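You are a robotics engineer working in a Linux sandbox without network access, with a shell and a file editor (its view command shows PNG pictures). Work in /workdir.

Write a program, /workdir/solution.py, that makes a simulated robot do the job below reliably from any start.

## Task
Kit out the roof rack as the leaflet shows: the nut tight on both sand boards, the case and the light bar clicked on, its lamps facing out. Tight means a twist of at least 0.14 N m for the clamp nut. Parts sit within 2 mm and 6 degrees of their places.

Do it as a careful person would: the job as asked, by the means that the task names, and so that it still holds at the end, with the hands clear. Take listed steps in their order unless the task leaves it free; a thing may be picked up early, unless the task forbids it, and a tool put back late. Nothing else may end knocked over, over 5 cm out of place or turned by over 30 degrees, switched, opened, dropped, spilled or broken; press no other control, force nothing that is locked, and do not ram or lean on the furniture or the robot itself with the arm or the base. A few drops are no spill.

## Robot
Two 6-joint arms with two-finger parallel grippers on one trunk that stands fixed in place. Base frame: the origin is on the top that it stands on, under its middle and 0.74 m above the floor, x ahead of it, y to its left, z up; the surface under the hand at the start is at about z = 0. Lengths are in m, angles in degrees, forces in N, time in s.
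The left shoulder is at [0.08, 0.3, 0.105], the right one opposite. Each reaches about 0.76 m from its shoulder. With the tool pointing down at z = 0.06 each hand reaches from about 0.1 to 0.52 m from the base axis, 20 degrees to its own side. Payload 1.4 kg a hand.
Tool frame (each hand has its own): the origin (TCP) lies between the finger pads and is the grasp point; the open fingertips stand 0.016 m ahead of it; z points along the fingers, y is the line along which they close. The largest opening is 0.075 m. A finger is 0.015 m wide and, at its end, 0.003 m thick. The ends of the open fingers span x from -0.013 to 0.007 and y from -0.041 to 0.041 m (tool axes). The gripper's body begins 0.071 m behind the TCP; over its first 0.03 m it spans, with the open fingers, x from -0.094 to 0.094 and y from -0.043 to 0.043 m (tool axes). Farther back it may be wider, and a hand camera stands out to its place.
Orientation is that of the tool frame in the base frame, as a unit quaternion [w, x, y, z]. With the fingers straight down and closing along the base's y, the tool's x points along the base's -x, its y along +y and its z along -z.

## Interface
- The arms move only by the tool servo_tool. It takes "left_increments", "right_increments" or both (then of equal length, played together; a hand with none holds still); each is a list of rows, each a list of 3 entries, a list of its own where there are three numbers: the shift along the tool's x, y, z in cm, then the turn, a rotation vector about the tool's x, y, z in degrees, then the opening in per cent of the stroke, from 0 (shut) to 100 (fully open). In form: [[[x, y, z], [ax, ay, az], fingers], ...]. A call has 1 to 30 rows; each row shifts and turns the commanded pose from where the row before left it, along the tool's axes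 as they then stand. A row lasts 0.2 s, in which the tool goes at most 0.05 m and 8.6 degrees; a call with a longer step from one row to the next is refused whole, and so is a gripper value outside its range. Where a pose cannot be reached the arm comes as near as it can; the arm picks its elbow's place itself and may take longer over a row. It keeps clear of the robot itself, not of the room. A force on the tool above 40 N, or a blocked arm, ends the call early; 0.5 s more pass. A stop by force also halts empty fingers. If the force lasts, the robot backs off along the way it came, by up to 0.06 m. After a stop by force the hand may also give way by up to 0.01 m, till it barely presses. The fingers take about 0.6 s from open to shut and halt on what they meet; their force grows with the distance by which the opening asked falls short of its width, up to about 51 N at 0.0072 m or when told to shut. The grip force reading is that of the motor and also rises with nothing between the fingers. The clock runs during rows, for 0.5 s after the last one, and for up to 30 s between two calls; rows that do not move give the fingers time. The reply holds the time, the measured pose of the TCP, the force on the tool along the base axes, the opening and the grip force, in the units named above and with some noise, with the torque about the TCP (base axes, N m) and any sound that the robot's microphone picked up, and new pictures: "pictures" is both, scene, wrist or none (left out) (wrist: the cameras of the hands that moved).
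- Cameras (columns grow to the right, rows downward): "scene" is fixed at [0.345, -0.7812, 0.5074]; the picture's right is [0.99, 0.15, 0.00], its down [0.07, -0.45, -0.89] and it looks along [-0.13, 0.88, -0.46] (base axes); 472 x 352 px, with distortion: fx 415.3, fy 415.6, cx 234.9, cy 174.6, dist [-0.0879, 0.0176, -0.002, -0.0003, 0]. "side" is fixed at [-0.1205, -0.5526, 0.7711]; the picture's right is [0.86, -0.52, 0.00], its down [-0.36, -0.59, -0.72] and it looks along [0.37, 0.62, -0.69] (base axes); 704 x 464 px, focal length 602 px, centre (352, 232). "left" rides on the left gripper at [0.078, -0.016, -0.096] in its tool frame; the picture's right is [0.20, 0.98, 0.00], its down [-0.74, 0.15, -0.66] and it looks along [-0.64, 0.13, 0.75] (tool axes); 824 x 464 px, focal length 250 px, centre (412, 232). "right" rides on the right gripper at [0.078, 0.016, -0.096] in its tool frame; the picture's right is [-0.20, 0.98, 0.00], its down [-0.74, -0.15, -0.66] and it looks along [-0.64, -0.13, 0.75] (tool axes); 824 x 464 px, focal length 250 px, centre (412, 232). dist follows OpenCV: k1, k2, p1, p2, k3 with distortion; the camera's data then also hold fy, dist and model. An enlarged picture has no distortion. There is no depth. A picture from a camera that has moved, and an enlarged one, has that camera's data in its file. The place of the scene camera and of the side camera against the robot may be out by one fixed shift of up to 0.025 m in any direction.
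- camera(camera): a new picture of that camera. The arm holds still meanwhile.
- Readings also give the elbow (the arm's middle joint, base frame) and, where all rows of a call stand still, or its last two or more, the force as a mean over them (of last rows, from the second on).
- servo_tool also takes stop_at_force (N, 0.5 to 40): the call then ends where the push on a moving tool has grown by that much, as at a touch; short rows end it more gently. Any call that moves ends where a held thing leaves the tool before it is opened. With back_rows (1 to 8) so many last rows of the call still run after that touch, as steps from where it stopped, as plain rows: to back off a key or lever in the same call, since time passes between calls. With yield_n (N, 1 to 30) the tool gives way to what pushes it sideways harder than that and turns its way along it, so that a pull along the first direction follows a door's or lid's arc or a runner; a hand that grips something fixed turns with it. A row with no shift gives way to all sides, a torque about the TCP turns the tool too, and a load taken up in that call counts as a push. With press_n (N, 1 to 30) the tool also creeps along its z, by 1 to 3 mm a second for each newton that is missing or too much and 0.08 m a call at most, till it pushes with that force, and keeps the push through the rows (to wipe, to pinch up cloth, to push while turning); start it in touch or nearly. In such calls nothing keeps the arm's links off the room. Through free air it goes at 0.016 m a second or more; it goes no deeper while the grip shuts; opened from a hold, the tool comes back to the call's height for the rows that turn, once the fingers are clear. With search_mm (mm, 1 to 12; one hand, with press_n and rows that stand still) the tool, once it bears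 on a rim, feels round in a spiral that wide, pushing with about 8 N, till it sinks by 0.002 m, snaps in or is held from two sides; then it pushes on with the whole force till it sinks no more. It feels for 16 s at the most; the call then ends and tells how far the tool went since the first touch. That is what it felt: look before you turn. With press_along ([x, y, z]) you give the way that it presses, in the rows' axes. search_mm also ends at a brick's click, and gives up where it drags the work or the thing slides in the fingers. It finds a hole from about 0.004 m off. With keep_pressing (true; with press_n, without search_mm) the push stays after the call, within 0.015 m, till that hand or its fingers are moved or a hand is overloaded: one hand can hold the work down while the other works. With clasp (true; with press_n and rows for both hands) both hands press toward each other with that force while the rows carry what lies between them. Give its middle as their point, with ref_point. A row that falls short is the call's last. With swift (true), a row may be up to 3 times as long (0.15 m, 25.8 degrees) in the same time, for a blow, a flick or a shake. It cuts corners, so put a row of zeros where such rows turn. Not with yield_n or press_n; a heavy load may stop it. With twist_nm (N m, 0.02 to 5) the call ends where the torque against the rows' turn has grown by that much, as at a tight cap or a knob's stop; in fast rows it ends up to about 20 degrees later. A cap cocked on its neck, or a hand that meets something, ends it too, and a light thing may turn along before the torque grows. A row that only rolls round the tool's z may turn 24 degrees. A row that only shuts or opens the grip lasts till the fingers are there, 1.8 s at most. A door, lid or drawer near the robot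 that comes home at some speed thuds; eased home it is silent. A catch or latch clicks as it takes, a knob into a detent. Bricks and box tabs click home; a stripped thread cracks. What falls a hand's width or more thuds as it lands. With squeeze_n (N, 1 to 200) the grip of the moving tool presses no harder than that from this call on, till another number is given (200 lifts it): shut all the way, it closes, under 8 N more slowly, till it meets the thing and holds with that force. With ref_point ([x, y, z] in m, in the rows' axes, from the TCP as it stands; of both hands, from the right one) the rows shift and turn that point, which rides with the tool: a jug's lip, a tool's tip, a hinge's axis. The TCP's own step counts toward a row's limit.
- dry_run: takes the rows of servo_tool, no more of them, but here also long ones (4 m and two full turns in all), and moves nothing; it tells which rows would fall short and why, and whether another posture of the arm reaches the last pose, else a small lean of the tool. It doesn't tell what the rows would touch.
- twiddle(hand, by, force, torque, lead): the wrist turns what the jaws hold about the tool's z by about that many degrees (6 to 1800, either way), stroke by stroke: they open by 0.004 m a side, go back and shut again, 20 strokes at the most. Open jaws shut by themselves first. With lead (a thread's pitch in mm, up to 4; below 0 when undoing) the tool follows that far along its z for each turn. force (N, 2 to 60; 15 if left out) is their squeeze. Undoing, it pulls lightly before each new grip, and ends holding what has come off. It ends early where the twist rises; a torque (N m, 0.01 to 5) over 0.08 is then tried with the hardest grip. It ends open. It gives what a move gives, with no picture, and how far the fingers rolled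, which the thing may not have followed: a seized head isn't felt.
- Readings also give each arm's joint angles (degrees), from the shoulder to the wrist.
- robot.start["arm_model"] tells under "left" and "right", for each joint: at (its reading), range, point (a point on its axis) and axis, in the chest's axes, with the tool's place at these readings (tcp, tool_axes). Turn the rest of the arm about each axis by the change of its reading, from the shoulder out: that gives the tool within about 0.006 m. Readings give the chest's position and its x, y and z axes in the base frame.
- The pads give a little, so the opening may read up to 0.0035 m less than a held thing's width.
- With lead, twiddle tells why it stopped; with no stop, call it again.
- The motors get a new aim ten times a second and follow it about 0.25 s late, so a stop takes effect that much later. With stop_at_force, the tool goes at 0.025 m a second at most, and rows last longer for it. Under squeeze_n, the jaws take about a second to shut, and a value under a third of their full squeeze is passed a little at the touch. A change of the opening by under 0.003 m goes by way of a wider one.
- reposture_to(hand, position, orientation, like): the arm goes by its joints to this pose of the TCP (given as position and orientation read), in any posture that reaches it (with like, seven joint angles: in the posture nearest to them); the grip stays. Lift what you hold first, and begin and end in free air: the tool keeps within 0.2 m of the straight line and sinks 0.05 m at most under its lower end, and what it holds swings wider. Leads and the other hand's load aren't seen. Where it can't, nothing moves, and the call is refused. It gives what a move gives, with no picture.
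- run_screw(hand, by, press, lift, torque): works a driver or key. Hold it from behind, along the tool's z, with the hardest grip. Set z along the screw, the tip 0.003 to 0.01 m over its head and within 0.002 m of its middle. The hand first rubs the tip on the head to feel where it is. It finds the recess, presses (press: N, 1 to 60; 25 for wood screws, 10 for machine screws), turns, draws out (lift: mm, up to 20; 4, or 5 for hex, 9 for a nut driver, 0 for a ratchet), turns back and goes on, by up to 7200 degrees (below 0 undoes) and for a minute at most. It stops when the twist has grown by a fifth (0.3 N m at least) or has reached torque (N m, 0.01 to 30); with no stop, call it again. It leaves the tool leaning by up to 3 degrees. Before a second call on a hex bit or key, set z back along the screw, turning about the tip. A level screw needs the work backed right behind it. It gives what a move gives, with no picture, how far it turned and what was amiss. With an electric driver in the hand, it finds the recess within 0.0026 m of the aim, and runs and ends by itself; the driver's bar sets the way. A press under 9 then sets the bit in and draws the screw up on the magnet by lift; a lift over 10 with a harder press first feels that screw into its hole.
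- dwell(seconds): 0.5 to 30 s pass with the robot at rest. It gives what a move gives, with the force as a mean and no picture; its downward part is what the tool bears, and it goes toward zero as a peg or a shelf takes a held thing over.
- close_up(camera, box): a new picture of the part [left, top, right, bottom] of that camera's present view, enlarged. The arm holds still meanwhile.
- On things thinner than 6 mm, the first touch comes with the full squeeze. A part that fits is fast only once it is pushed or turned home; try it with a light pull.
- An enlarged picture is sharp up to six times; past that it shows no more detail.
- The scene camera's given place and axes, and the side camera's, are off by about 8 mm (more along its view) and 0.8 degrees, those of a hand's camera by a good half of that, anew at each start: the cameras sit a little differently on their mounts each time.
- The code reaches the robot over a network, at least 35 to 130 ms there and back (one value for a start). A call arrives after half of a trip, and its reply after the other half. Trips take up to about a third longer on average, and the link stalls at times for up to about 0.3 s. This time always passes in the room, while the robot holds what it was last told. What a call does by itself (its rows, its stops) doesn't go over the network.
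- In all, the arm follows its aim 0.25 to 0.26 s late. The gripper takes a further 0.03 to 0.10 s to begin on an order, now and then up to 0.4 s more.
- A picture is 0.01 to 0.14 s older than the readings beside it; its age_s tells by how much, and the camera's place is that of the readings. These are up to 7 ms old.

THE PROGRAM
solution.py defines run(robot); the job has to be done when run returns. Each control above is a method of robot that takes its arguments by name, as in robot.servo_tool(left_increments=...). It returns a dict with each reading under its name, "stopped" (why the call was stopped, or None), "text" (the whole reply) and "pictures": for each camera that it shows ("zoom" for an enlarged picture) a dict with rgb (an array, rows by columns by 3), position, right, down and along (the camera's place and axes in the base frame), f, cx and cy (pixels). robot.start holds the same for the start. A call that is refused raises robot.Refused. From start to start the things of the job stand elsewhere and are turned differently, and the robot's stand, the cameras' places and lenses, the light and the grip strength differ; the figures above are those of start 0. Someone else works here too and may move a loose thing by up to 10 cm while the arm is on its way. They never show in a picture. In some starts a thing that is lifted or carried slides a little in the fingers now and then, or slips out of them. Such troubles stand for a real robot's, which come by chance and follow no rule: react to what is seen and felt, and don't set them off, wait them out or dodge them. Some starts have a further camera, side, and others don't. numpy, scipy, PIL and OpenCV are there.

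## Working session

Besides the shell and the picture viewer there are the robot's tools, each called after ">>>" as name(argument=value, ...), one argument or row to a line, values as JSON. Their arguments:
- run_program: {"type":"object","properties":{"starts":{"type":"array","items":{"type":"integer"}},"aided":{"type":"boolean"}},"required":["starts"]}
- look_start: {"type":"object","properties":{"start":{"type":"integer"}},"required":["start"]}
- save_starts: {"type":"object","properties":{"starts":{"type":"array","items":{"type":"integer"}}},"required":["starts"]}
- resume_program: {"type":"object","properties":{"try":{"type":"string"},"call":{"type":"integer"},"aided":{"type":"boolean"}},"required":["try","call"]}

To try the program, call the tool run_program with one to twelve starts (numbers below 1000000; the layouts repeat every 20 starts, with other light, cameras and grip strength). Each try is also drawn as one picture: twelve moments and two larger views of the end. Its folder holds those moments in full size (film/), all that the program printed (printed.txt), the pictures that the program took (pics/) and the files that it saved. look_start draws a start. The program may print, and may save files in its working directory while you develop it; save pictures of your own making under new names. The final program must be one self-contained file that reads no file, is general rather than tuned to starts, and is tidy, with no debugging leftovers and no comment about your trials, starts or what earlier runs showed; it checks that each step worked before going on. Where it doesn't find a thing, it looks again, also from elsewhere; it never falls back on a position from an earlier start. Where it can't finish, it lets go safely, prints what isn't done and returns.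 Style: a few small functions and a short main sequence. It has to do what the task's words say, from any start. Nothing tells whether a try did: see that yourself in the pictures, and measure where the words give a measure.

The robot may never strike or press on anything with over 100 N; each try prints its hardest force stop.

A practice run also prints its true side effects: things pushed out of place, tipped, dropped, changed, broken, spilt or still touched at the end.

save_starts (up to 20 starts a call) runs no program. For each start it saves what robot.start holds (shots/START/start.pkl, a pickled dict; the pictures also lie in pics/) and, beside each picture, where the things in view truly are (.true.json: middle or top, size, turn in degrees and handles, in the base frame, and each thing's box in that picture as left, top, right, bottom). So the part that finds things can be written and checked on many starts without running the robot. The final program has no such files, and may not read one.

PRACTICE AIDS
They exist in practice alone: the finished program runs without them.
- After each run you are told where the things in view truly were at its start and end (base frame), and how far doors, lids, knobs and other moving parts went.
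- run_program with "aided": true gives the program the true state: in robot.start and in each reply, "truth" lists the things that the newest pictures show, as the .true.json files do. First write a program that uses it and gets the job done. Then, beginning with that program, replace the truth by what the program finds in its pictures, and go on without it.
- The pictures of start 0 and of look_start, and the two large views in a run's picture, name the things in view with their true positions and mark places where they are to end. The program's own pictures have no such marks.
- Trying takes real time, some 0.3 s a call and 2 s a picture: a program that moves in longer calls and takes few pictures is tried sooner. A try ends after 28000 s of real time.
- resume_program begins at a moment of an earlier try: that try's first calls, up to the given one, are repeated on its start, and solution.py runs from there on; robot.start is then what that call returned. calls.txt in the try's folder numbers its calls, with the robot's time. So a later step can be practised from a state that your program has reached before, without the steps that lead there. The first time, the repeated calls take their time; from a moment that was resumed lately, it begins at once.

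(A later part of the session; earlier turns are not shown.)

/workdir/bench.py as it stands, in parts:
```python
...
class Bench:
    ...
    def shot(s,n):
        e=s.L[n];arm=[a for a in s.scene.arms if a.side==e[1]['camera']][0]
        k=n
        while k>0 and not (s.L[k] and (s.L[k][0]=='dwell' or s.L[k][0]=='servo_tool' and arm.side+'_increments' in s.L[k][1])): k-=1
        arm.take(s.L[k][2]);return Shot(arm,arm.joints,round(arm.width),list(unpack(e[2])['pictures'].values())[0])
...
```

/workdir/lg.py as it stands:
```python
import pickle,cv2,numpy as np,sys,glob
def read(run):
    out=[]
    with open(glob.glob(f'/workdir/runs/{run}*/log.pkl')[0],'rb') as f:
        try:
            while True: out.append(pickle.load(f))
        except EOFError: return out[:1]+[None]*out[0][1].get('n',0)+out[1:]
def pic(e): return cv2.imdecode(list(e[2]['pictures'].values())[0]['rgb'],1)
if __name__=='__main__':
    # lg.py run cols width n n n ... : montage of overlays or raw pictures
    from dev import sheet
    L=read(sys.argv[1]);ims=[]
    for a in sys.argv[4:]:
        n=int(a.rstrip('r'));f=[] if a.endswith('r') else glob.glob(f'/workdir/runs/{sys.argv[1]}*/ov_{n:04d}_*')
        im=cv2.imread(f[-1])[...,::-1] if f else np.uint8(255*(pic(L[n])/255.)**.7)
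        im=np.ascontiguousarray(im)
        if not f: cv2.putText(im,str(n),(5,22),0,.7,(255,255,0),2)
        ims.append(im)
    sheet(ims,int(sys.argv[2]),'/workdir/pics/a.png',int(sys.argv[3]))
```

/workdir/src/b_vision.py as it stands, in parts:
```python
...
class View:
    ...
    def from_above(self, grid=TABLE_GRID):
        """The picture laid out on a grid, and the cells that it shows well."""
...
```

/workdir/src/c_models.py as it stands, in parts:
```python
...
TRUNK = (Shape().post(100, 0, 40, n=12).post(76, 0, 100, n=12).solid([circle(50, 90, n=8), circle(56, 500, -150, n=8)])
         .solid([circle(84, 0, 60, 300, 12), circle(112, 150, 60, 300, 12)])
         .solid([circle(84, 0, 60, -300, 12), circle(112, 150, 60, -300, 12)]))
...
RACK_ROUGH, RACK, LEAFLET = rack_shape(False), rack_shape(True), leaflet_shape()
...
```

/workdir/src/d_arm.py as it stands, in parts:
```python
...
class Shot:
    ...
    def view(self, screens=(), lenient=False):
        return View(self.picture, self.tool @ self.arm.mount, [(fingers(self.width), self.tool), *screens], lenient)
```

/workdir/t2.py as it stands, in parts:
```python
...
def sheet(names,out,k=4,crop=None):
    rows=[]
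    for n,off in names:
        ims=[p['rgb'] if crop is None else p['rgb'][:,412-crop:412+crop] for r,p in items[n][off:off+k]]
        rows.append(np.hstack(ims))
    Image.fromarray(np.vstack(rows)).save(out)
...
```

>>> run_program(
  starts=[62,63,64,65,67,70,72,73,74,76,77,79],
  aided=true,
)

```text
start 62: the program ran to its end; ended at 389 s after 225 calls; force stops 0; side effects: none; picture: runs/037_start62/film.png
truly, at the start (base frame, m): sand board middle [0.26, 0.261, 0.017], turned -5.0 degrees; sand board middle [0.256, 0.204, 0.017], turned -5.0 degrees; model jerry can middle [0.095, -0.123, 0.024], turned -157.0 degrees; model jerry can middle [-0.069, -0.139, 0.024], turned -109.0 degrees; model extinguisher middle [0.375, 0.007, 0.022], turned -66.0 degrees; clamp nut middle [0.117, 0.151, 0.006], turned 61.0 degrees; model cargo case middle [0.271, -0.287, 0.015], turned 95.0 degrees; light bar middle [0.372, 0.189, 0.011], turned -19.0 degrees; board rest middle [0.258, 0.232, 0.007], turned -5.0 degrees; spur gear middle [0.251, 0.422, 0.02], turned -90.0 degrees; input gear middle [0.251, 0.498, 0.032], turned -90.0 degrees; thumb nut middle [0.323, 0.53, 0.006], turned -90.0 degrees; gear block middle [0.213, 0.46, 0.006], turned -90.0 degrees; output gear middle [0.175, 0.422, 0.027], turned -90.0 degrees; idler gear middle [0.175, 0.498, 0.027], turned -90.0 degrees; roof rack leaflet middle [0.52, -0.002, 0.133], turned -88.0 degrees
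truly, at the end (base frame, m): sand board middle [0.26, 0.261, 0.017], turned -5.0 degrees; sand board middle [0.256, 0.204, 0.017], turned -5.0 degrees; model jerry can middle [0.095, -0.123, 0.024], turned -157.0 degrees; model jerry can middle [-0.069, -0.139, 0.024], turned -109.0 degrees; model extinguisher middle [0.375, 0.007, 0.022], turned -66.0 degrees; clamp nut middle [0.117, 0.151, 0.006], turned 61.0 degrees; model cargo case middle [0.271, -0.287, 0.015], turned 95.0 degrees; light bar middle [0.422, 0.359, 0.008], turned -28.0 degrees; input gear middle [0.251, 0.498, 0.032], turned -90.0 degrees; idler gear middle [0.175, 0.498, 0.027], turned -90.0 degrees; gear block middle [0.213, 0.46, 0.006], turned -90.0 degrees; output gear middle [0.175, 0.422, 0.027], turned -90.0 degrees; spur gear middle [0.251, 0.422, 0.02], turned -90.0 degrees; thumb nut middle [0.323, 0.53, 0.006], turned -90.0 degrees; top plate middle [0.305, 0.66, 0.005], turned -87.0 degrees; gearbox leaflet middle [0.494, 0.66, 0.133], turned -90.0 degrees
no topple
no topple
the fingers missed the light bar

start 63: the program ran to its end; ended at 440 s after 274 calls; force stops 0; side effects: none; picture: runs/037_start63/film.png
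truly, at the start (base frame, m): sand board middle [0.258, 0.304, 0.017], turned 10.0 degrees; sand board middle [0.268, 0.247, 0.017], turned 10.0 degrees; model jerry can middle [0.252, -0.266, 0.024], turned -126.0 degrees; model jerry can middle [0.142, -0.138, 0.024], turned -113.0 degrees; model extinguisher middle [0.469, -0.271, 0.022], turned 74.0 degrees; model cool box middle [0.146, -0.241, 0.016], turned -107.0 degrees; clamp nut middle [0.207, 0.103, 0.006], turned -26.0 degrees; model cargo case middle [0.369, -0.217, 0.015], turned -170.0 degrees; light bar middle [0.436, 0.184, 0.011], turned -153.0 degrees; spur gear middle [0.351, 0.422, 0.02], turned -90.0 degrees; board rest middle [0.263, 0.276, 0.007], turned 10.0 degrees; output gear middle [0.275, 0.422, 0.027], turned -90.0 degrees; gear block middle [0.313, 0.46, 0.006], turned -90.0 degrees; input gear middle [0.351, 0.498, 0.032], turned -90.0 degrees; idler gear middle [0.275, 0.498, 0.027], turned -90.0 degrees; thumb nut middle [0.423, 0.53, 0.006], turned -90.0 degrees
truly, at the end (base frame, m): sand board middle [0.258, 0.304, 0.017], turned 10.0 degrees; sand board middle [0.268, 0.247, 0.017], turned 10.0 degrees; model jerry can middle [0.252, -0.266, 0.024], turned -126.0 degrees; model jerry can middle [0.142, -0.138, 0.024], turned -113.0 degrees; model extinguisher middle [0.469, -0.271, 0.022], turned 74.0 degrees; model cool box middle [0.146, -0.241, 0.016], turned -107.0 degrees; clamp nut middle [0.379, 0.183, 0.006], turned 157.0 degrees; model cargo case middle [0.369, -0.217, 0.015], turned -170.0 degrees; light bar middle [0.417, 0.309, 0.011], turned -91.0 degrees; idler gear middle [0.275, 0.498, 0.027], turned -90.0 degrees; output gear middle [0.275, 0.422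, 0.027], turned -90.0 degrees; input gear middle [0.351, 0.498, 0.032], turned -90.0 degrees; gear block middle [0.313, 0.46, 0.006], turned -90.0 degrees; spur gear middle [0.351, 0.422, 0.02], turned -90.0 degrees; thumb nut middle [0.423, 0.53, 0.006], turned -90.0 degrees; top plate middle [0.405, 0.66, 0.005], turned -87.0 degrees

start 64: the program ran to its end; ended at 394 s after 245 calls; force stops 0; side effects: none; picture: runs/037_start64/film.png
truly, at the start (base frame, m): sand board middle [0.292, 0.288, 0.017], turned -19.0 degrees; sand board middle [0.273, 0.234, 0.017], turned -19.0 degrees; model jerry can middle [0.283, -0.189, 0.024], turned 136.0 degrees; model jerry can middle [0.239, -0.319, 0.024], turned -129.0 degrees; model extinguisher middle [0.468, -0.135, 0.022], turned 80.0 degrees; model cool box middle [0.148, -0.273, 0.016], turned -68.0 degrees; clamp nut middle [0.132, 0.167, 0.006], turned -43.0 degrees; model cargo case middle [0.407, -0.242, 0.015], turned 76.0 degrees; light bar middle [0.448, 0.176, 0.011], turned -161.0 degrees; board rest middle [0.282, 0.261, 0.007], turned -19.0 degrees; spur gear middle [0.351, 0.422, 0.02], turned -90.0 degrees; output gear middle [0.275, 0.422, 0.027], turned -90.0 degrees; gear block middle [0.313, 0.46, 0.006], turned -90.0 degrees; input gear middle [0.351, 0.498, 0.032], turned -90.0 degrees; idler gear middle [0.275, 0.498, 0.027], turned -90.0 degrees; thumb nut middle [0.423, 0.53, 0.006], turned -90.0 degrees
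truly, at the end (base frame, m): sand board middle [0.292, 0.288, 0.017], turned -19.0 degrees; sand board middle [0.273, 0.234, 0.017], turned -19.0 degrees; model jerry can middle [0.283, -0.189, 0.024], turned 136.0 degrees; model jerry can middle [0.239, -0.319, 0.024], turned -129.0 degrees; model extinguisher middle [0.468, -0.135, 0.022], turned 80.0 degrees; model cool box middle [0.148, -0.273, 0.016], turned -68.0 degrees; clamp nut middle [0.132, 0.167, 0.006], turned -43.0 degrees; model cargo case middle [0.407, -0.242, 0.015], turned 76.0 degrees; light bar middle [0.426, 0.297, 0.008], turned 146.0 degrees; idler gear middle [0.265, 0.507, 0.027], turned -91.0 degrees; input gear middle [0.341, 0.506, 0.032], turned -91.0 degrees; output gear middle [0.264, 0.431, 0.027], turned -91.0 degrees; gear block middle [0.303, 0.469, 0.006], turned -91.0 degrees; spur gear middle [0.333, 0.435, 0.02], turned -91.0 degrees; thumb nut middle [0.423, 0.53, 0.006], turned -90.0 degrees; top plate middle [0.405, 0.66, 0.005], turned -87.0 degrees
no topple
no topple

start 65: the program ran to its end; ended at 411 s after 240 calls; force stops 0; side effects: none; picture: runs/037_start65/film.png
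truly, at the start (base frame, m): sand board middle [0.172, -0.045, 0.017], turned -24.0 degrees; sand board middle [0.149, -0.098, 0.017], turned -24.0 degrees; model jerry can middle [0.216, -0.54, 0.024], turned -79.0 degrees; model jerry can middle [0.436, -0.468, 0.024], turned 13.0 degrees; model extinguisher middle [0.483, -0.269, 0.022], turned -101.0 degrees; model cool box middle [0.127, -0.455, 0.016], turned 50.0 degrees; clamp nut middle [0.381, -0.078, 0.006], turned -12.0 degrees; model cargo case middle [0.314, -0.499, 0.015], turned 6.0 degrees; light bar middle [0.427, 0.023, 0.011], turned -137.0 degrees; top plate middle [0.405, 0.36, 0.005], turned -87.0 degrees; thumb nut middle [0.423, 0.23, 0.006], turned -90.0 degrees; input gear middle [0.351, 0.198, 0.032], turned -90.0 degrees; idler gear middle [0.275, 0.198, 0.027], turned -90.0 degrees; gear block middle [0.313, 0.16, 0.006], turned -90.0 degrees; gearbox leaflet middle [0.594, 0.36, 0.133], turned -90.0 degrees; spur gear middle [0.351, 0.122, 0.02], turned -90.0 degrees
truly, at the end (base frame, m): sand board middle [0.172, -0.045, 0.017], turned -24.0 degrees; sand board middle [0.149, -0.098, 0.017], turned -24.0 degrees; model jerry can middle [0.216, -0.54, 0.024], turned -79.0 degrees; model jerry can middle [0.436, -0.468, 0.024], turned 13.0 degrees; model extinguisher middle [0.483, -0.269, 0.022], turned -101.0 degrees; model cool box middle [0.127, -0.455, 0.016], turned 50.0 degrees; clamp nut middle [0.381, -0.078, 0.006], turned -12.0 degrees; model cargo case middle [0.314, -0.499, 0.015], turned 6.0 degrees; light bar middle [0.2, 0.057, 0.008], turned 28.0 degrees; bearing board middle [0.31, 0.56, 0.008], turned -90.0 degrees; top plate middle [0.405, 0.36, 0.005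], turned -87.0 degrees; idler gear middle [0.275, 0.198, 0.027], turned -90.0 degrees; input gear middle [0.351, 0.198, 0.032], turned -90.0 degrees; gearbox leaflet middle [0.594, 0.36, 0.133], turned -90.0 degrees; gear block middle [0.313, 0.16, 0.006], turned -90.0 degrees; output gear middle [0.275, 0.122, 0.027], turned -90.0 degrees
no topple
no topple

start 67: the program ran to its end; ended at 494 s after 295 calls; force stops 0; side effects: none; picture: runs/037_start67/film.png
truly, at the start (base frame, m): sand board middle [0.202, 0.172, 0.017], turned -12.0 degrees; sand board middle [0.19, 0.115, 0.017], turned -12.0 degrees; model jerry can middle [0.141, -0.077, 0.024], turned 109.0 degrees; model jerry can middle [0.395, -0.291, 0.024], turned 94.0 degrees; model extinguisher middle [0.149, -0.18, 0.022], turned -163.0 degrees; model cool box middle [0.317, -0.318, 0.016], turned -2.0 degrees; clamp nut middle [0.159, 0.043, 0.006], turned -121.0 degrees; model cargo case middle [0.354, -0.415, 0.015], turned 89.0 degrees; light bar middle [0.478, 0.266, 0.011], turned 145.0 degrees; spur gear middle [0.351, 0.322, 0.02], turned -90.0 degrees; input gear middle [0.351, 0.398, 0.032], turned -90.0 degrees; gear block middle [0.313, 0.36, 0.006], turned -90.0 degrees; output gear middle [0.275, 0.322, 0.027], turned -90.0 degrees; thumb nut middle [0.423, 0.43, 0.006], turned -90.0 degrees; idler gear middle [0.275, 0.398, 0.027], turned -90.0 degrees; board rest middle [0.196, 0.143, 0.007], turned -12.0 degrees
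truly, at the end (base frame, m): sand board middle [0.202, 0.172, 0.017], turned -12.0 degrees; sand board middle [0.19, 0.115, 0.017], turned -12.0 degrees; model jerry can middle [0.141, -0.077, 0.024], turned 109.0 degrees; model jerry can middle [0.395, -0.291, 0.024], turned 94.0 degrees; model extinguisher middle [0.149, -0.18, 0.022], turned -163.0 degrees; model cool box middle [0.317, -0.318, 0.016], turned -2.0 degrees; clamp nut middle [0.336, 0.128, 0.01], turned -120.0 degrees; model cargo case middle [0.354, -0.415, 0.015], turned 89.0 degrees; light bar middle [0.159, 0.489, 0.008], turned -29.0 degrees; idler gear middle [0.275, 0.398, 0.027], turned -90.0 degrees; input gear middle [0.351, 0.398, 0.032], turned -90.0 degrees; gear block middle [0.313, 0.36, 0.006], turned -90.0 degrees; top plate middle [0.405, 0.56, 0.005], turned -87.0 degrees; output gear middle [0.275, 0.322, 0.027], turned -90.0 degrees; thumb nut middle [0.423, 0.43, 0.006], turned -90.0 degrees; spur gear middle [0.351, 0.322, 0.02], turned -90.0 degrees

start 70: the program ran to its end; ended at 432 s after 265 calls; force stops 0; side effects: none; picture: runs/037_start70/film.png
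truly, at the start (base frame, m): sand board middle [0.226, 0.316, 0.017], turned -10.0 degrees; sand board middle [0.216, 0.259, 0.017], turned -10.0 degrees; model jerry can middle [0.357, -0.359, 0.024], turned -17.0 degrees; model jerry can middle [0.483, 0.044, 0.024], turned 116.0 degrees; model extinguisher middle [0.194, -0.139, 0.022], turned 175.0 degrees; model cool box middle [0.191, -0.039, 0.016], turned 163.0 degrees; clamp nut middle [0.349, 0.285, 0.006], turned 167.0 degrees; model cargo case middle [0.377, -0.198, 0.015], turned 118.0 degrees; light bar middle [0.43, 0.251, 0.011], turned -130.0 degrees; spur gear middle [0.351, 0.422, 0.02], turned -90.0 degrees; output gear middle [0.275, 0.422, 0.027], turned -90.0 degrees; board rest middle [0.221, 0.287, 0.007], turned -10.0 degrees; gear block middle [0.313, 0.46, 0.006], turned -90.0 degrees; input gear middle [0.351, 0.498, 0.032], turned -90.0 degrees; idler gear middle [0.275, 0.498, 0.027], turned -90.0 degrees; thumb nut middle [0.423, 0.53, 0.006], turned -90.0 degrees
truly, at the end (base frame, m): sand board middle [0.226, 0.316, 0.017], turned -10.0 degrees; sand board middle [0.216, 0.259, 0.017], turned -10.0 degrees; model jerry can middle [0.357, -0.359, 0.024], turned -17.0 degrees; model jerry can middle [0.483, 0.044, 0.024], turned 116.0 degrees; model extinguisher middle [0.194, -0.139, 0.022], turned 175.0 degrees; model cool box middle [0.191, -0.039, 0.016], turned 163.0 degrees; clamp nut middle [0.382, 0.353, 0.006], turned 159.0 degrees; model cargo case middle [0.377, -0.198, 0.015], turned 118.0 degrees; light bar middle [0.287, -0.337, 0.011], turned 29.0 degrees; idler gear middle [0.275, 0.498, 0.027], turned -90.0 degrees; output gear middle [0.275, 0.422, 0.027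], turned -90.0 degrees; input gear middle [0.351, 0.498, 0.032], turned -90.0 degrees; gear block middle [0.313, 0.46, 0.006], turned -90.0 degrees; spur gear middle [0.36, 0.42, 0.02], turned -88.0 degrees; orange t-shirt middle [0.2, -0.753, 0.026]; top plate middle [0.405, 0.66, 0.005], turned -87.0 degrees
the fingers missed the clamp nut
no topple

start 72: the program ran to its end; ended at 516 s after 306 calls; force stops 0; side effects: none; picture: runs/037_start72/film.png
truly, at the start (base frame, m): sand board middle [0.255, 0.419, 0.017], turned -21.0 degrees; sand board middle [0.234, 0.365, 0.017], turned -21.0 degrees; model jerry can middle [0.06, -0.113, 0.024], turned 6.0 degrees; model jerry can middle [0.46, 0.063, 0.024], turned 150.0 degrees; model extinguisher middle [0.286, -0.202, 0.022], turned -175.0 degrees; model cool box middle [0.406, -0.27, 0.016], turned -158.0 degrees; clamp nut middle [0.234, 0.275, 0.006], turned 57.0 degrees; model cargo case middle [0.461, -0.121, 0.015], turned 1.0 degrees; light bar middle [0.465, 0.222, 0.011], turned 155.0 degrees; board rest middle [0.244, 0.392, 0.007], turned -21.0 degrees; spur gear middle [0.351, 0.522, 0.02], turned -90.0 degrees; roof rack leaflet middle [0.62, 0.146, 0.133], turned -91.0 degrees; output gear middle [0.275, 0.522, 0.027], turned -90.0 degrees; gear block middle [0.313, 0.56, 0.006], turned -90.0 degrees; input gear middle [0.351, 0.598, 0.032], turned -90.0 degrees; idler gear middle [0.275, 0.598, 0.027], turned -90.0 degrees
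truly, at the end (base frame, m): sand board middle [0.255, 0.419, 0.017], turned -21.0 degrees; sand board middle [0.234, 0.365, 0.017], turned -21.0 degrees; model jerry can middle [0.06, -0.113, 0.024], turned 6.0 degrees; model jerry can middle [0.46, 0.063, 0.024], turned 150.0 degrees; model extinguisher middle [0.286, -0.202, 0.022], turned -175.0 degrees; model cool box middle [0.406, -0.27, 0.016], turned -158.0 degrees; clamp nut middle [0.415, 0.421, 0.01], turned 120.0 degrees; model cargo case middle [0.461, -0.121, 0.015], turned 1.0 degrees; light bar middle [0.163, -0.039, 0.008], turned 93.0 degrees; output gear middle [0.275, 0.522, 0.027], turned -90.0 degrees; idler gear middle [0.275, 0.598, 0.027], turned -90.0 degrees; gear block middle [0.313, 0.56, 0.006], turned -90.0 degrees; spur gear middle [0.351, 0.522, 0.02], turned -90.0 degrees; input gear middle [0.351, 0.598, 0.032], turned -90.0 degrees; orange t-shirt middle [0.2, -0.653, 0.026]; board rest middle [0.244, 0.392, 0.007], turned -21.0 degrees

start 73: the program ran to its end; ended at 517 s after 296 calls; force stops 0; side effects: rk bar is still touched; picture: runs/037_start73/film.png
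truly, at the start (base frame, m): sand board middle [0.288, 0.18, 0.017], turned 16.0 degrees; sand board middle [0.304, 0.124, 0.017], turned 16.0 degrees; model jerry can middle [0.162, -0.158, 0.024], turned 168.0 degrees; model jerry can middle [0.393, -0.449, 0.024], turned -69.0 degrees; model extinguisher middle [0.182, -0.211, 0.022], turned 130.0 degrees; model cool box middle [0.214, -0.311, 0.016], turned -108.0 degrees; clamp nut middle [0.451, -0.115, 0.006], turned -148.0 degrees; model cargo case middle [0.409, -0.305, 0.015], turned -84.0 degrees; light bar middle [0.464, 0.082, 0.011], turned 169.0 degrees; spur gear middle [0.351, 0.322, 0.02], turned -90.0 degrees; input gear middle [0.351, 0.398, 0.032], turned -90.0 degrees; gear block middle [0.313, 0.36, 0.006], turned -90.0 degrees; output gear middle [0.275, 0.322, 0.027], turned -90.0 degrees; thumb nut middle [0.423, 0.43, 0.006], turned -90.0 degrees; idler gear middle [0.275, 0.398, 0.027], turned -90.0 degrees; board rest middle [0.296, 0.152, 0.007], turned 16.0 degrees
truly, at the end (base frame, m): sand board middle [0.288, 0.18, 0.017], turned 16.0 degrees; sand board middle [0.304, 0.124, 0.017], turned 16.0 degrees; model jerry can middle [0.162, -0.158, 0.024], turned 168.0 degrees; model jerry can middle [0.393, -0.449, 0.024], turned -69.0 degrees; model extinguisher middle [0.182, -0.211, 0.022], turned 130.0 degrees; model cool box middle [0.214, -0.311, 0.016], turned -108.0 degrees; clamp nut middle [0.189, 0.098, 0.01], turned 60.0 degrees; model cargo case middle [0.409, -0.305, 0.015], turned -84.0 degrees; light bar middle [0.217, 0.519, 0.166], turned 43.0 degrees; idler gear middle [0.275, 0.398, 0.027], turned -90.0 degrees; input gear middle [0.351, 0.398, 0.032],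 turned -90.0 degrees; gear block middle [0.313, 0.36, 0.006], turned -90.0 degrees; output gear middle [0.275, 0.322, 0.027], turned -90.0 degrees; thumb nut middle [0.423, 0.43, 0.006], turned -90.0 degrees; spur gear middle [0.351, 0.322, 0.02], turned -90.0 degrees; bearing board middle [0.31, 0.76, 0.008], turned -90.0 degrees
the left arm would meet the robot

start 74: the program ran to its end; ended at 362 s after 238 calls; force stops 0; side effects: none; picture: runs/037_start74/film.png
truly, at the start (base frame, m): sand board middle [0.255, 0.317, 0.017], turned -27.0 degrees; sand board middle [0.229, 0.266, 0.017], turned -27.0 degrees; model jerry can middle [0.342, -0.217, 0.024], turned 130.0 degrees; model jerry can middle [0.253, -0.322, 0.024], turned 153.0 degrees; model extinguisher middle [0.417, 0.026, 0.022], turned 6.0 degrees; model cool box middle [0.133, -0.075, 0.016], turned -160.0 degrees; clamp nut middle [0.171, 0.164, 0.006], turned -20.0 degrees; model cargo case middle [0.136, -0.164, 0.015], turned -153.0 degrees; light bar middle [0.51, 0.211, 0.011], turned -94.0 degrees; spur gear middle [0.301, 0.422, 0.02], turned -90.0 degrees; board rest middle [0.242, 0.291, 0.007], turned -27.0 degrees; output gear middle [0.225, 0.422, 0.027], turned -90.0 degrees; gear block middle [0.263, 0.46, 0.006], turned -90.0 degrees; input gear middle [0.301, 0.498, 0.032], turned -90.0 degrees; thumb nut middle [0.373, 0.53, 0.006], turned -90.0 degrees; idler gear middle [0.225, 0.498, 0.027], turned -90.0 degrees
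truly, at the end (base frame, m): sand board middle [0.255, 0.317, 0.017], turned -27.0 degrees; sand board middle [0.229, 0.266, 0.017], turned -27.0 degrees; model jerry can middle [0.342, -0.217, 0.024], turned 130.0 degrees; model jerry can middle [0.253, -0.322, 0.024], turned 153.0 degrees; model extinguisher middle [0.417, 0.026, 0.022], turned 6.0 degrees; model cool box middle [0.133, -0.075, 0.016], turned -160.0 degrees; clamp nut middle [0.171, 0.164, 0.006], turned -20.0 degrees; model cargo case middle [0.136, -0.164, 0.015], turned -153.0 degrees; light bar middle [0.435, -0.342, 0.011], turned -150.0 degrees; idler gear middle [0.225, 0.498, 0.027], turned -90.0 degrees; input gear middle [0.301, 0.498, 0.032], turned -90.0 degrees; gear block middle [0.263, 0.46, 0.006], turned -90.0 degrees; output gear middle [0.225, 0.422, 0.027], turned -90.0 degrees; spur gear middle [0.301, 0.422, 0.02], turned -90.0 degrees; thumb nut middle [0.373, 0.53, 0.006], turned -90.0 degrees; top plate middle [0.355, 0.66, 0.005], turned -87.0 degrees
no topple
no topple

start 76: the program ran to its end; ended at 373 s after 229 calls; force stops 0; side effects: none; picture: runs/037_start76/film.png
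truly, at the start (base frame, m): sand board middle [0.206, 0.156, 0.017], turned -6.0 degrees; sand board middle [0.2, 0.098, 0.017], turned -6.0 degrees; model jerry can middle [0.435, -0.325, 0.024], turned -5.0 degrees; model jerry can middle [0.328, -0.483, 0.024], turned 30.0 degrees; model extinguisher middle [0.303, -0.35, 0.022], turned 32.0 degrees; model cool box middle [0.168, -0.327, 0.016], turned 11.0 degrees; clamp nut middle [0.424, 0.053, 0.006], turned 53.0 degrees; model cargo case middle [0.168, -0.225, 0.015], turned -100.0 degrees; light bar middle [0.374, 0.1, 0.011], turned -93.0 degrees; spur gear middle [0.351, 0.272, 0.02], turned -90.0 degrees; input gear middle [0.351, 0.348, 0.032], turned -90.0 degrees; gear block middle [0.313, 0.31, 0.006], turned -90.0 degrees; thumb nut middle [0.423, 0.38, 0.006], turned -90.0 degrees; output gear middle [0.275, 0.272, 0.027], turned -90.0 degrees; idler gear middle [0.275, 0.348, 0.027], turned -90.0 degrees; top plate middle [0.405, 0.51, 0.005], turned -87.0 degrees
truly, at the end (base frame, m): sand board middle [0.206, 0.156, 0.017], turned -6.0 degrees; sand board middle [0.2, 0.098, 0.017], turned -6.0 degrees; model jerry can middle [0.435, -0.325, 0.024], turned -5.0 degrees; model jerry can middle [0.328, -0.483, 0.024], turned 30.0 degrees; model extinguisher middle [0.303, -0.35, 0.022], turned 32.0 degrees; model cool box middle [0.168, -0.327, 0.016], turned 11.0 degrees; clamp nut middle [0.424, 0.053, 0.006], turned 53.0 degrees; model cargo case middle [0.168, -0.225, 0.015], turned -100.0 degrees; light bar middle [0.248, -0.414, 0.008], turned 31.0 degrees; idler gear middle [0.275, 0.348, 0.027], turned -90.0 degrees; top plate middle [0.405, 0.51, 0.005], turned -87.0 degrees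; input gear middle [0.351, 0.348, 0.032], turned -90.0 degrees; bearing board middle [0.31, 0.71, 0.008], turned -90.0 degrees; gear block middle [0.313, 0.31, 0.006], turned -90.0 degrees; output gear middle [0.275, 0.272, 0.027], turned -90.0 degrees; thumb nut middle [0.423, 0.38, 0.006], turned -90.0 degrees
the clamp nut is no longer there
no topple
the fingers missed the light bar

start 77: the program ran to its end; ended at 354 s after 223 calls; force stops 0; side effects: none; picture: runs/037_start77/film.png
truly, at the start (base frame, m): sand board middle [0.216, 0.361, 0.017], turned 10.0 degrees; sand board middle [0.227, 0.304, 0.017], turned 10.0 degrees; model jerry can middle [0.177, 0.008, 0.024], turned -57.0 degrees; model jerry can middle [0.236, -0.126, 0.024], turned 94.0 degrees; model extinguisher middle [0.191, -0.212, 0.022], turned 119.0 degrees; model cool box middle [0.33, -0.148, 0.016], turned 12.0 degrees; clamp nut middle [0.425, 0.371, 0.006], turned -37.0 degrees; model cargo case middle [0.121, 0.088, 0.015], turned 141.0 degrees; light bar middle [0.562, 0.376, 0.011], turned 78.0 degrees; spur gear middle [0.351, 0.472, 0.02], turned -90.0 degrees; board rest middle [0.222, 0.332, 0.007], turned 10.0 degrees; output gear middle [0.275, 0.472, 0.027], turned -90.0 degrees; gear block middle [0.313, 0.51, 0.006], turned -90.0 degrees; input gear middle [0.351, 0.548, 0.032], turned -90.0 degrees; idler gear middle [0.275, 0.548, 0.027], turned -90.0 degrees; thumb nut middle [0.423, 0.58, 0.006], turned -90.0 degrees
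truly, at the end (base frame, m): sand board middle [0.216, 0.361, 0.017], turned 10.0 degrees; sand board middle [0.227, 0.304, 0.017], turned 10.0 degrees; model jerry can middle [0.177, 0.008, 0.024], turned -57.0 degrees; model jerry can middle [0.236, -0.126, 0.024], turned 94.0 degrees; model extinguisher middle [0.191, -0.212, 0.022], turned 119.0 degrees; model cool box middle [0.33, -0.148, 0.016], turned 12.0 degrees; clamp nut middle [0.423, 0.366, 0.006], turned -37.0 degrees; model cargo case middle [0.121, 0.088, 0.015], turned 141.0 degrees; light bar middle [0.407, -0.295, 0.011], turned 87.0 degrees; idler gear middle [0.275, 0.548, 0.027], turned -90.0 degrees; output gear middle [0.274, 0.472, 0.027], turned -90.0 degrees; input gear middle [0.351, 0.548, 0.032], turned -90.0 degrees; gear block middle [0.313, 0.51, 0.006], turned -90.0 degrees; spur gear middle [0.351, 0.468, 0.02], turned -88.0 degrees; orange t-shirt middle [0.2, -0.703, 0.026]; board rest middle [0.222, 0.332, 0.007], turned 10.0 degrees
the fingers missed the clamp nut
no topple

start 79: the program ran to its end; ended at 398 s after 240 calls; force stops 0; side effects: none; picture: runs/037_start79/film.png
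truly, at the start (base frame, m): sand board middle [0.395, 0.101, 0.017], turned -10.0 degrees; sand board middle [0.385, 0.044, 0.017], turned -10.0 degrees; model jerry can middle [0.23, -0.468, 0.024], turned 161.0 degrees; model jerry can middle [0.199, -0.088, 0.024], turned 44.0 degrees; model extinguisher middle [0.433, -0.2, 0.022], turned -32.0 degrees; model cool box middle [0.112, -0.48, 0.016], turned 169.0 degrees; clamp nut middle [0.486, -0.243, 0.006], turned 148.0 degrees; model cargo case middle [0.374, -0.394, 0.015], turned 175.0 degrees; light bar middle [0.496, -0.009, 0.011], turned 179.0 degrees; input gear middle [0.351, 0.298, 0.032], turned -90.0 degrees; thumb nut middle [0.423, 0.33, 0.006], turned -90.0 degrees; spur gear middle [0.351, 0.222, 0.02], turned -90.0 degrees; gear block middle [0.313, 0.26, 0.006], turned -90.0 degrees; idler gear middle [0.275, 0.298, 0.027], turned -90.0 degrees; top plate middle [0.405, 0.46, 0.005], turned -87.0 degrees; roof rack leaflet middle [0.624, -0.195, 0.133], turned -92.0 degrees
truly, at the end (base frame, m): sand board middle [0.395, 0.101, 0.017], turned -10.0 degrees; sand board middle [0.385, 0.044, 0.017], turned -10.0 degrees; model jerry can middle [0.23, -0.468, 0.024], turned 161.0 degrees; model jerry can middle [0.199, -0.088, 0.024], turned 44.0 degrees; model extinguisher middle [0.433, -0.2, 0.022], turned -32.0 degrees; model cool box middle [0.112, -0.48, 0.016], turned 169.0 degrees; clamp nut middle [0.486, -0.243, 0.006], turned 148.0 degrees; model cargo case middle [0.374, -0.394, 0.015], turned 175.0 degrees; light bar middle [0.147, -0.025, 0.008], turned 87.0 degrees; bearing board middle [0.31, 0.66, 0.008], turned -90.0 degrees; top plate middle [0.405, 0.46, 0.005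], turned -87.0 degrees; idler gear middle [0.275, 0.298, 0.027], turned -90.0 degrees; input gear middle [0.351, 0.298, 0.032], turned -90.0 degrees; thumb nut middle [0.423, 0.33, 0.006], turned -90.0 degrees; gear block middle [0.313, 0.26, 0.006], turned -90.0 degrees; output gear middle [0.275, 0.222, 0.027], turned -90.0 degrees
no topple
no topple
```

```bash
cd /workdir; ls -la runs/037_*/log.pkl | awk '{print $5}' | tr '\n' ' '; for r in runs/037_*; do split -b 30M $r/log.pkl $r/part_; echo ${r: -2}; grep -E "TOPPLE|PLAN|RESULT|  ! (pick|set_aside)" $r/log.txt | sed 's/array//g; s/np.float64//g; s/  */ /g' | cut -c1-190 | grep -v "inf None"; grep TRUTH $r/log.txt | sed 's/  */ /g' | awk '{k=$3} k!=p{print} {p=k}' | cut -c1-150; done
```

```text
36633313 45481945 37586832 36822421 44089217 41134776 44376874 42563088 39037238 36778748 34858193 41223222 62
[103|343s] TOPPLE light bar 12 10.103866394235856 ('left', ([ 0. , -0. , 24.7, 0. , -0. , 180. ]), ([ 451.5, 344.8, 6.1, 31.1, -53.8, -110.3]))
[210|491s] PLAN light bar [429.9 353.3 8. 53.7 -89.3 -89.3] -7.3 ('left', ([ 2.2, 19.5, 10.7, 12.7, 121. , 121. ]), ([419.4, 307. , 7.8, 53.7, -89.3, -89.3]))
[223|513s] ! pick the fingers missed the light bar
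[133|387s] TRUTH light bar 133 [421. 358. 8.] -28.0 90 POSE [429.9 353.3 8. 53.7 -89.3 -89.3]
63
[88|321s] TOPPLE clamp nut 1 2.0836786501653357 ('left', ([ 0.6, 7.3, -6.4, -97.1, 105.9, 38.2]), ([374. , 209.7, 12.1, 103. , 0. , 0. ]))
[119|372s] TOPPLE light bar 5 3.619209103710997 ('left', ([ -2.2, 0. , 25.3, 0. , -12. , 0. ]), ([446. , 318.4, 6.1, 52. , 0. , 0. ]))
[242|522s] PLAN light bar [449.7 313.1 7.6 87.5 -2.1 -4.1] -3.4 ('left', ([ -2.2, 19.5, 10.7, -89.6, -9.4, 9.4]), ([410. , 314.5, 3.9, 30. , 0. , 0. ]))
[272|558s] RESULT light bar 30 (272, ([417., 309., 11.]), -91.0, 0)
[148|409s] TRUTH clamp nut 148 [379. 183. 6.] 157.0 0 POSE [379. 188.3 6. 90. 0. 0. ]
[166|435s] TRUTH light bar 166 [449. 303. 8.] 86.0 90 POSE [449.7 313.1 8. 90. -3.1 -3.1]
64
[102|318s] TOPPLE light bar 5 4.047341369921741 ('left', ([ -2.2, 0. , 25.3, 0. , -12. , 0. ]), ([446. , 318.4, 6.1, 52. , 0. , 0. ]))
[208|441s] PLAN light bar [450.4 310.1 8.3 91.8 -1.2 -1.9] 1.6 ('left', ([ -0. , 18.9, 10.7, -90. , -0. , 0. ]), ([407.9, 313.2, 3.9, 27.2, 15.7, 58.6]))
[243|497s] RESULT light bar 30 (243, ([426., 297., 8.]), 146.0, 90)
[132|363s] TRUTH light bar 132 [450. 300. 8.] 88.0 90 POSE [450.4 310.1 8. 90. -1.6 -1.6]
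65
[99|307s] TOPPLE light bar 9 11.656090050958905 ('right', ([ 0. , -0. , 24.7, 0. , -0. , 180. ]), ([ 419.1, -510.8, 6.1, -31.1, -53.8, 110.3]))
[203|433s] PLAN light bar [ 412.8 -511.1 8.5 -55.2 -92.6 88.5] -7.0 ('right', ([ 0. , -17.7, 10.7, -0. , 127.3, -127.3]), ([184.7, 54.8, 9. , -80.6, 47.5, -47.5]))
[238|481s] RESULT light bar 90 (238, ([200., 57., 8.]), 28.0, 90)
[127|355s] TRUTH light bar 127 [ 404. -516. 8.] -151.0 90 POSE [ 412.8 -511.1 8. -53. -90. 90. ]
67
[88|299s] TOPPLE clamp nut 1 4.5749591013973525 ('left', ([ -0.2, 7.3, -6.4, -103.7, 100.9, 40.9]), ([374. , 137.7, 12.1, 103. , 0. , 0. ]))
[115|342s] TOPPLE light bar 5 16.10322521321489 ('left', ([ 0. , -0. , 24.7, 0. , -0. , 180. ]), ([163.5, 531.2, 6.1, 47. , -27.2, -55.7]))
[242|525s] PLAN clamp nut [375. 139.3 10. 89.7 -1.2 1.4] -1.5 ('left', ([ 0.3, 11.7, 6. , -68. , 70.1, 68. ]), ([343.1, 129.1, 9.8, 52.5, -90.6, -90.6]))
[268|561s] RESULT clamp nut 90 (268, ([336., 128., 10.]), -120.0, 90)
[268|565s] PLAN light bar [164.6 534.2 7.4 78.4 -43.9 -47.4] -7.0 ('left', ([ 0. , 18.9, 10.7, 0. , 127.3, 127.3]), ([167.3, 486.8, 7.8, 53. , -90. , -90. ]))
[293|593s] RESULT light bar 90 (293, ([159., 489., 8.]), -29.0, 90)
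[147|385s] TRUTH clamp nut 147 [375. 134. 10.] 1.0 90 POSE [375. 139.3 10. 90. 0. 0. ]
[165|407s] TRUTH light bar 165 [156. 529. 8.] 31.0 90 POSE [164.7 534.2 8. 81.2 -46. -46. ]
70
[90|291s] TOPPLE clamp nut 4 -4.094460038766826 ('left', ([ -0.3, 6. , -6.9, -104.5, -110.6, -31.9]), ([ 158. , -114.3, 12.1, 103. , 0. , 0. ]))
[102|311s] ! pick the fingers missed the clamp nut
[115|333s] TOPPLE light bar 5 9.865066322680317 ('left', ([-0. , 0. , 24.7, 0. , -0. , 0. ]), ([ 266. , -342.4, 6.1, 0. , 78.9, 161.8]))
[232|468s] PLAN light bar [ 253.5 -343.1 7.5 4.4 122.9 129.5] -0.7 ('right', ([ 0. , 18.9, 10.7, 0. , 127.3, 127.3]), ([ 299.9, -337.2, 3.9, 18.1, 31.3, 116.8]))
[263|507s] RESULT light bar 30 (263, ([ 287., -337., 11.]), 29.0, 0)
[154|387s] TRUTH light bar 154 [ 254. -333. 8.] -93.0 90 POSE [ 253.5 -343.1 8. 3.3 125.8 125.8]
72
[90|298s] TOPPLE clamp nut 1 -6.333121732435918 ('left', ([ 2.1, 7.4, -6.1, -83.7, 111.2, 35.5]), ([410. , 414.3, 12.1, 0. , 140.9, 112.1]))
[120|343s] TOPPLE light bar 9 16.03095174247114 ('left', ([-0. , 0. , 24.7, 0. , -0. , 0. ]), ([ 148.9, -125.2, 6.1, -47. , 27.2, -55.7]))
[247|528s] PLAN clamp nut [416. 413.7 9.9 -2.3 124.4 127.4] -1.8 ('left', ([ -0.5, 11.7, 6. , -71. , 68.1, 71. ]), ([415.1, 422.9, 9.8, 80.8, -46.9, -46.9]))
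[274|566s] RESULT clamp nut 90 (274, ([415., 421., 10.]), 120.0, 90)
[274|572s] PLAN light bar [ 159.5 -121.3 8.7 -84.9 47.1 -44. ] -0.3 ('right', ([ -0. , -17.7, 10.7, 90. , -0. , -0. ]), ([158. , -56.2, 3.9, -30. , 0. , 0. ]))
[303|605s] RESULT light bar 30 (303, ([163., -39., 8.]), 93.0, 90)
[150|384s] TRUTH clamp nut 150 [416. 419. 10.] 0.0 90 POSE [416. 413.7 10. 0. 127.3 127.3]
[170|408s] TRUTH light bar 170 [ 168. -116. 8.] 32.0 90 POSE [ 159.4 -121.4 8. -81.5 45.2 -45.2]
73
[90|336s] TOPPLE clamp nut 1 -10.360026551724214 ('left', ([ -1.4, 5.8, -6.9, -93.8, -118.1, -28.7]), ([225. , 98.9, 12.1, 92.3, 53.3, 42.4]))
[125|392s] TOPPLE light bar 9 14.545305450638118 ('left', ([ 0. , -0. , 24.7, 0. , -0. , 180. ]), ([163.5, 531.2, 6.1, 47. , -27.2, -55.7]))
[246|583s] PLAN clamp nut [217.4 103.7 9.9 80.6 45.8 47.1] -0.9 ('left', ([ 0.1, 11.7, 6. , -69.6, -69.1, -69.6]), ([188.9, 99. , 9.8, 81. , 46.5, 46.5]))
[272|618s] RESULT clamp nut 90 (272, ([189., 98., 10.]), 60.0, 90)
[272|622s] PLAN light bar [164.6 534.2 7.1 77.6 -42.4 -48.5] -3.0 ('left', ([ 0. , 18.9, 10.7, 0. , 127.3, 127.3]), ([158. , -45.5, 3.9, 30. , 0. , 0. ]))
[292|648s] ! set_aside the left arm would meet the robot
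[151|432s] TRUTH clamp nut 151 [222. 101. 10.] 61.0 90 POSE [217.4 103.7 10. 80.9 46.7 46.7]
[169|452s] TRUTH light bar 169 [156. 529. 8.] 31.0 90 POSE [164.7 534.2 8. 81.2 -46. -46. ]
74
[101|309s] TOPPLE light bar 2 0.37776307128423703 ('left', ([ -5.3, 0. , 25.3, 0. , -30. , 0. ]), ([ 338. , -382.5, 6.1, -52. , 0. , 0. ]))
[206|425s] PLAN light bar [ 337.5 -396.1 8.7 -93.9 3.1 -1.6] 3.1 ('right', ([ -2.2, -18.3, 10.7, 89.6, -9.4, -9.4]), ([ 438.9, -340.1, 3.9, -27.2, 15.7, -58.6]))
[236|465s] RESULT light bar 30 (236, ([ 435., -342., 11.]), -150.0, 0)
[131|349s] TRUTH light bar 131 [ 338. -386. 8.] 87.0 90 POSE [ 337.5 -396.1 8. -90. 2.4 -2.4]
76
[90|275s] TOPPLE clamp nut 2 6.798336846162304 ('left', ([ -1. , 7.6, -6.1, -107.4, 94.4, 45.6]), ([225. , 21.1, 12.1, 59.2, 102.5, 81.5]))
[93|281s] ! pick the clamp nut is no longer there
[104|305s] TOPPLE light bar 8 11.045942880124104 ('right', ([ -4. , 0. , 25.4, 0. , -22. , 0. ]), ([ 271.5, -512.8, 6.1, 47. , -27.2, -55.7]))
[215|442s] PLAN light bar [ 271.7 -501.8 7.6 78.4 -45.8 -45.5] -4.4 ('right', ([ -0. , 18.9, 10.7, -90. , -0. , 0. ]), ([ 158. , -549.5, 3.9, 30. , 0. , 0. ]))
[227|464s] ! pick the fingers missed the light bar
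[140|359s] TRUTH light bar 140 [ 263. -507. 8.] 31.0 90 POSE [ 271.7 -501.8 8. 81.2 -46. -46. ]
77
[88|333s] TOPPLE clamp nut 2 -3.5551416088339316 ('left', ([ 1.3, 5.8, -6.9, -121. , -96.3, -37. ]), ([441. , 206.9, 12.1, 92.3, 53.3, 42.4]))
[100|349s] ! pick the fingers missed the clamp nut
[111|366s] TOPPLE light bar 4 14.50787642560321 ('left', ([ 2.2, -0. , 25.3, 18.8, -0. , 179. ]), ([ 410. , -270.4, 6.1, 0. , 78.9, 161.8]))
[144|415s] TRUTH light bar 144 [ 407. -295. 11.] 87.0 0 POSE [ 406.5 -305.1 11. 3.3 125.8 125.8]
79
[101|298s] TOPPLE light bar 4 -1.9558789940445784 ('right', ([ 5.3, -0. , 25.3, 46.6, -0. , 173.9]), ([ 271.5, 56.8, 6.1, 31.1, -53.8, -110.3]))
[210|422s] PLAN light bar [266.6 53.8 7.3 50. -87.5 -94.4] 4.7 ('left', ([ -0. , 18.9, 10.7, -90. , -0. , 0. ]), ([158. , -9.5, 3.9, 30. , 0. , 0. ]))
[238|471s] RESULT light bar 30 (238, ([147., -25., 8.]), 87.0, 90)
[132|339s] TRUTH light bar 132 [258. 59. 8.] -31.0 90 POSE [266.7 53.8 8. 51.7 -91.4 -91.4]
```

```bash
cd /workdir; cat > p2.sh <<'E'
#!/bin/bash
awk -F'[][|]' -v a=$2 -v b=$3 '$2>=a && $2<=b' runs/$1*/log.txt | sed 's/array//g; s/np.float64//g; s/  */ /g; s/|[0-9]*s\]//; s/| stopped: None |//' | grep -v "move 1.5\|CALL dwell" | cut -c1-${4:-150}
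E
chmod +x p2.sh; ./p2.sh 037_start62 211 223 | tail -5;./p2.sh 037_start76 216 227 | tail -5; ./p2.sh 037_start72 283 303 200; ./p2.sh 037_start79 219 238 200; ./p2.sh 037_start74 218 236 200; python3 -c "
import lg
for r,a,b in (('037_start62',219,224),('037_start76',223,228)):
    L=lg.read(r);print([(e[0][:5],e[2].get('left_width'),e[2].get('right_width')) for e in L[a:b]])"
```

```text
[219 move 2 miss [-1.2 -0.1 5.1]
[220 CALL servo_tool {'squeeze_n': 30} t 381.8 [([0.3987, 0.3628, 0.03], [-0.4, -1.1, 3.5], -0.03, 51.0)]  
[222 move 3 miss [ -6.5 1. -17.1]
[223 move 3 miss [1. 1.2 1.1]
[223 ! pick the fingers missed the light bar
[223 off [-0.1 0.4 -0.1 0.3 -0.2 0.2]
[224 move 2 miss [-0.7 -0.5 -1.3]
[225 CALL servo_tool {'squeeze_n': 30} t 367.4 [([0.2666, -0.4968, 0.0222], [0.0, 1.0, 0.1], 0.02, 13.9)]  
[227 move 3 miss [-2.3 2.7 -7.2]
[227 ! pick the fingers missed the light bar
[283 move 2 miss [ 1.4 -0.8 -1. ]
[284 CALL servo_tool {'squeeze_n': 30} t 473.8 [([0.1645, -0.1076, 0.0283], [-1.2, 0.6, 1.7], -0.02, 108.8)]  
[285 move 3 miss [-1.3 -2.3 -6.7]
[287 load share 1.00 n 51 seen 0.62 tool in part [ -0.6 -18.9 10.9 90.6 0.2 -0.2] w 20.1
[287 = pick 
[288 CALL dry_run {} t None []  every row is in reach
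[291 load share 0.95 n 48 seen 0.62 tool in part [ -0.6 -19.1 10.9 90.6 0.2 -0.1] w 20.1
[293 CALL servo_tool {'press_n': 3} t 488.1 [([0.1582, -0.0574, 0.0291], [0.2, -0.6, 4.6], 0.01, 53.1)]  
[294 CALL servo_tool {'press_n': 1} t 489.5 [([0.1582, -0.0574, 0.0291], [0.9, 0.1, 5.0], -0.03, 53.1)]  
[296 move 3 miss [ -2.5 -5. -13. ]
[297 move 3 miss [ 0.1 -0.8 -0.3]
[297 = set_aside 
[298 CALL dry_run {} t None []  every row is in reach
[303 RESULT light bar 30 (303, ([163., -39., 8.]), 93.0, 90)
[219 move 2 miss [-0.1 1.2 -0.3]
[220 CALL servo_tool {'squeeze_n': 30} t 355.3 [([0.2599, 0.0599, 0.0238], [-1.2, -0.2, 0.4], 0.0, -63.5)]  
[221 move 3 miss [-2.3 4.1 -9.9]
[223 load share 0.98 n 50 seen 0.63 tool in part [ -1.7 17.9 10.8 -90.4 0.5 -0.6] w 20.5
[223 = pick 
[227 load share 0.97 n 50 seen 0.63 tool in part [ -1.1 20.3 10.8 -90.4 1.2 -1.3] w 20.4
[229 CALL servo_tool {'press_n': 3} t 371.2 [([0.1529, -0.0036, 0.0189], [-0.9, -1.0, 4.6], 0.04, 65.5)]  
[230 CALL servo_tool {'press_n': 1} t 372.6 [([0.1528, -0.0045, 0.0184], [-1.5, -1.4, 3.8], 0.04, 65.8)]  
[232 move 3 miss [ -0.9 4.5 -11.8]
[233 move 3 miss [-2.4 2.8 -3.3]
[233 = set_aside 
[238 RESULT light bar 30 (238, ([147., -25., 8.]), 87.0, 90)
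 first sand board [226.7 271.7 12.1 0.2 0.3 153.6] 
[218 move 2 miss [-0.8 -2. -0.4]
[219 CALL servo_tool {'squeeze_n': 30} t 329.1 [([0.3349, -0.3859, 0.0258], [-0.6, 0.2, 2.3], 0.0, -14.9)]  
[220 move 3 miss [ -2.6 2.2 -10.2]
[222 load share 1.00 n 45 seen 0.65 tool in part [ -3.8 -18.6 10.4 89.4 -9.6 -9.8] w 20.0
[222 = pick 
[225 load share 1.00 n 45 seen 0.66 tool in part [ -3.9 -18.8 10.4 89.4 -9.6 -9.7] w 20.0
[227 CALL servo_tool {'press_n': 3} t 342.2 [([0.4244, -0.3425, 0.0218], [0.7, -0.6, 3.4], 0.0, 59.4)]  
[228 CALL servo_tool {'press_n': 1} t 343.6 [([0.4246, -0.3424, 0.0216], [0.3, -0.4, 4.6], -0.07, 59.4)]  
[230 move 3 miss [ -2.5 -0.1 -12.8]
[231 move 3 miss [-3.4 1.3 -3.7]
[231 = set_aside 
[236 RESULT light bar 30 (236, ([ 435., -342., 11.]), -150.0, 0)
[('servo', 0.0421, 0.075), ('servo', 0.0, 0.075), ('servo', 0.0428, 0.075), ('servo', 0.0428, 0.075), ('servo', 0.0428, 0.075)]
[('close', None, None), ('servo', 0.0291, 0.0425), ('servo', 0.0291, 0.0002), ('servo', 0.0291, 0.0425), ('servo', 0.0291, 0.0425)]
```

```bash
cd /workdir; cat > t87.py <<'E'
from bench import *
ims=[]
for s in (64,70,72,65):
    run=f'037_start{s}';snap=sorted(int(f.split('_')[-1][:-4]) for f in glob.glob(f'runs/{run}/snap_*'))[0]
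    B=Bench(run,snap);sc=B.scene
    shots=[B.shot(n) for n in range(1,80) if B.L[n][0]=='camera']
    acc=0;cnt=0;ed=0
    for sh in shots:
        v=sh.view([(LEAFLET,T) for T in sc.leaflets]+[(TRUNK,np.eye(4))]);plan,shown=v.from_above()
        edges = cv2.morphologyEx(cv2.medianBlur(plan, 5), cv2.MORPH_GRADIENT, np.ones((3, 3))).max(2) > .2
        acc=acc+plan*shown[...,None];cnt=cnt+shown;ed=ed+(edges&shown)
    a=np.uint8(np.clip(np.exp(acc/np.maximum(cnt,1)[...,None])*1.3,0,255))
    b=cv2.applyColorMap(np.uint8(np.clip(sc.room*8,0,255)),cv2.COLORMAP_TURBO)[...,::-1]
    c=np.uint8(np.dstack([np.clip(ed/np.maximum(cnt,1)*500,0,255)]*2+[120*(cnt==0)]))
    ims+=[x[::-1,::-1] for x in (a,b,c)]
sheet(ims,3,'pics/a.png',560)
E
python3 t87.py && echo ok
```

```text
ok
```

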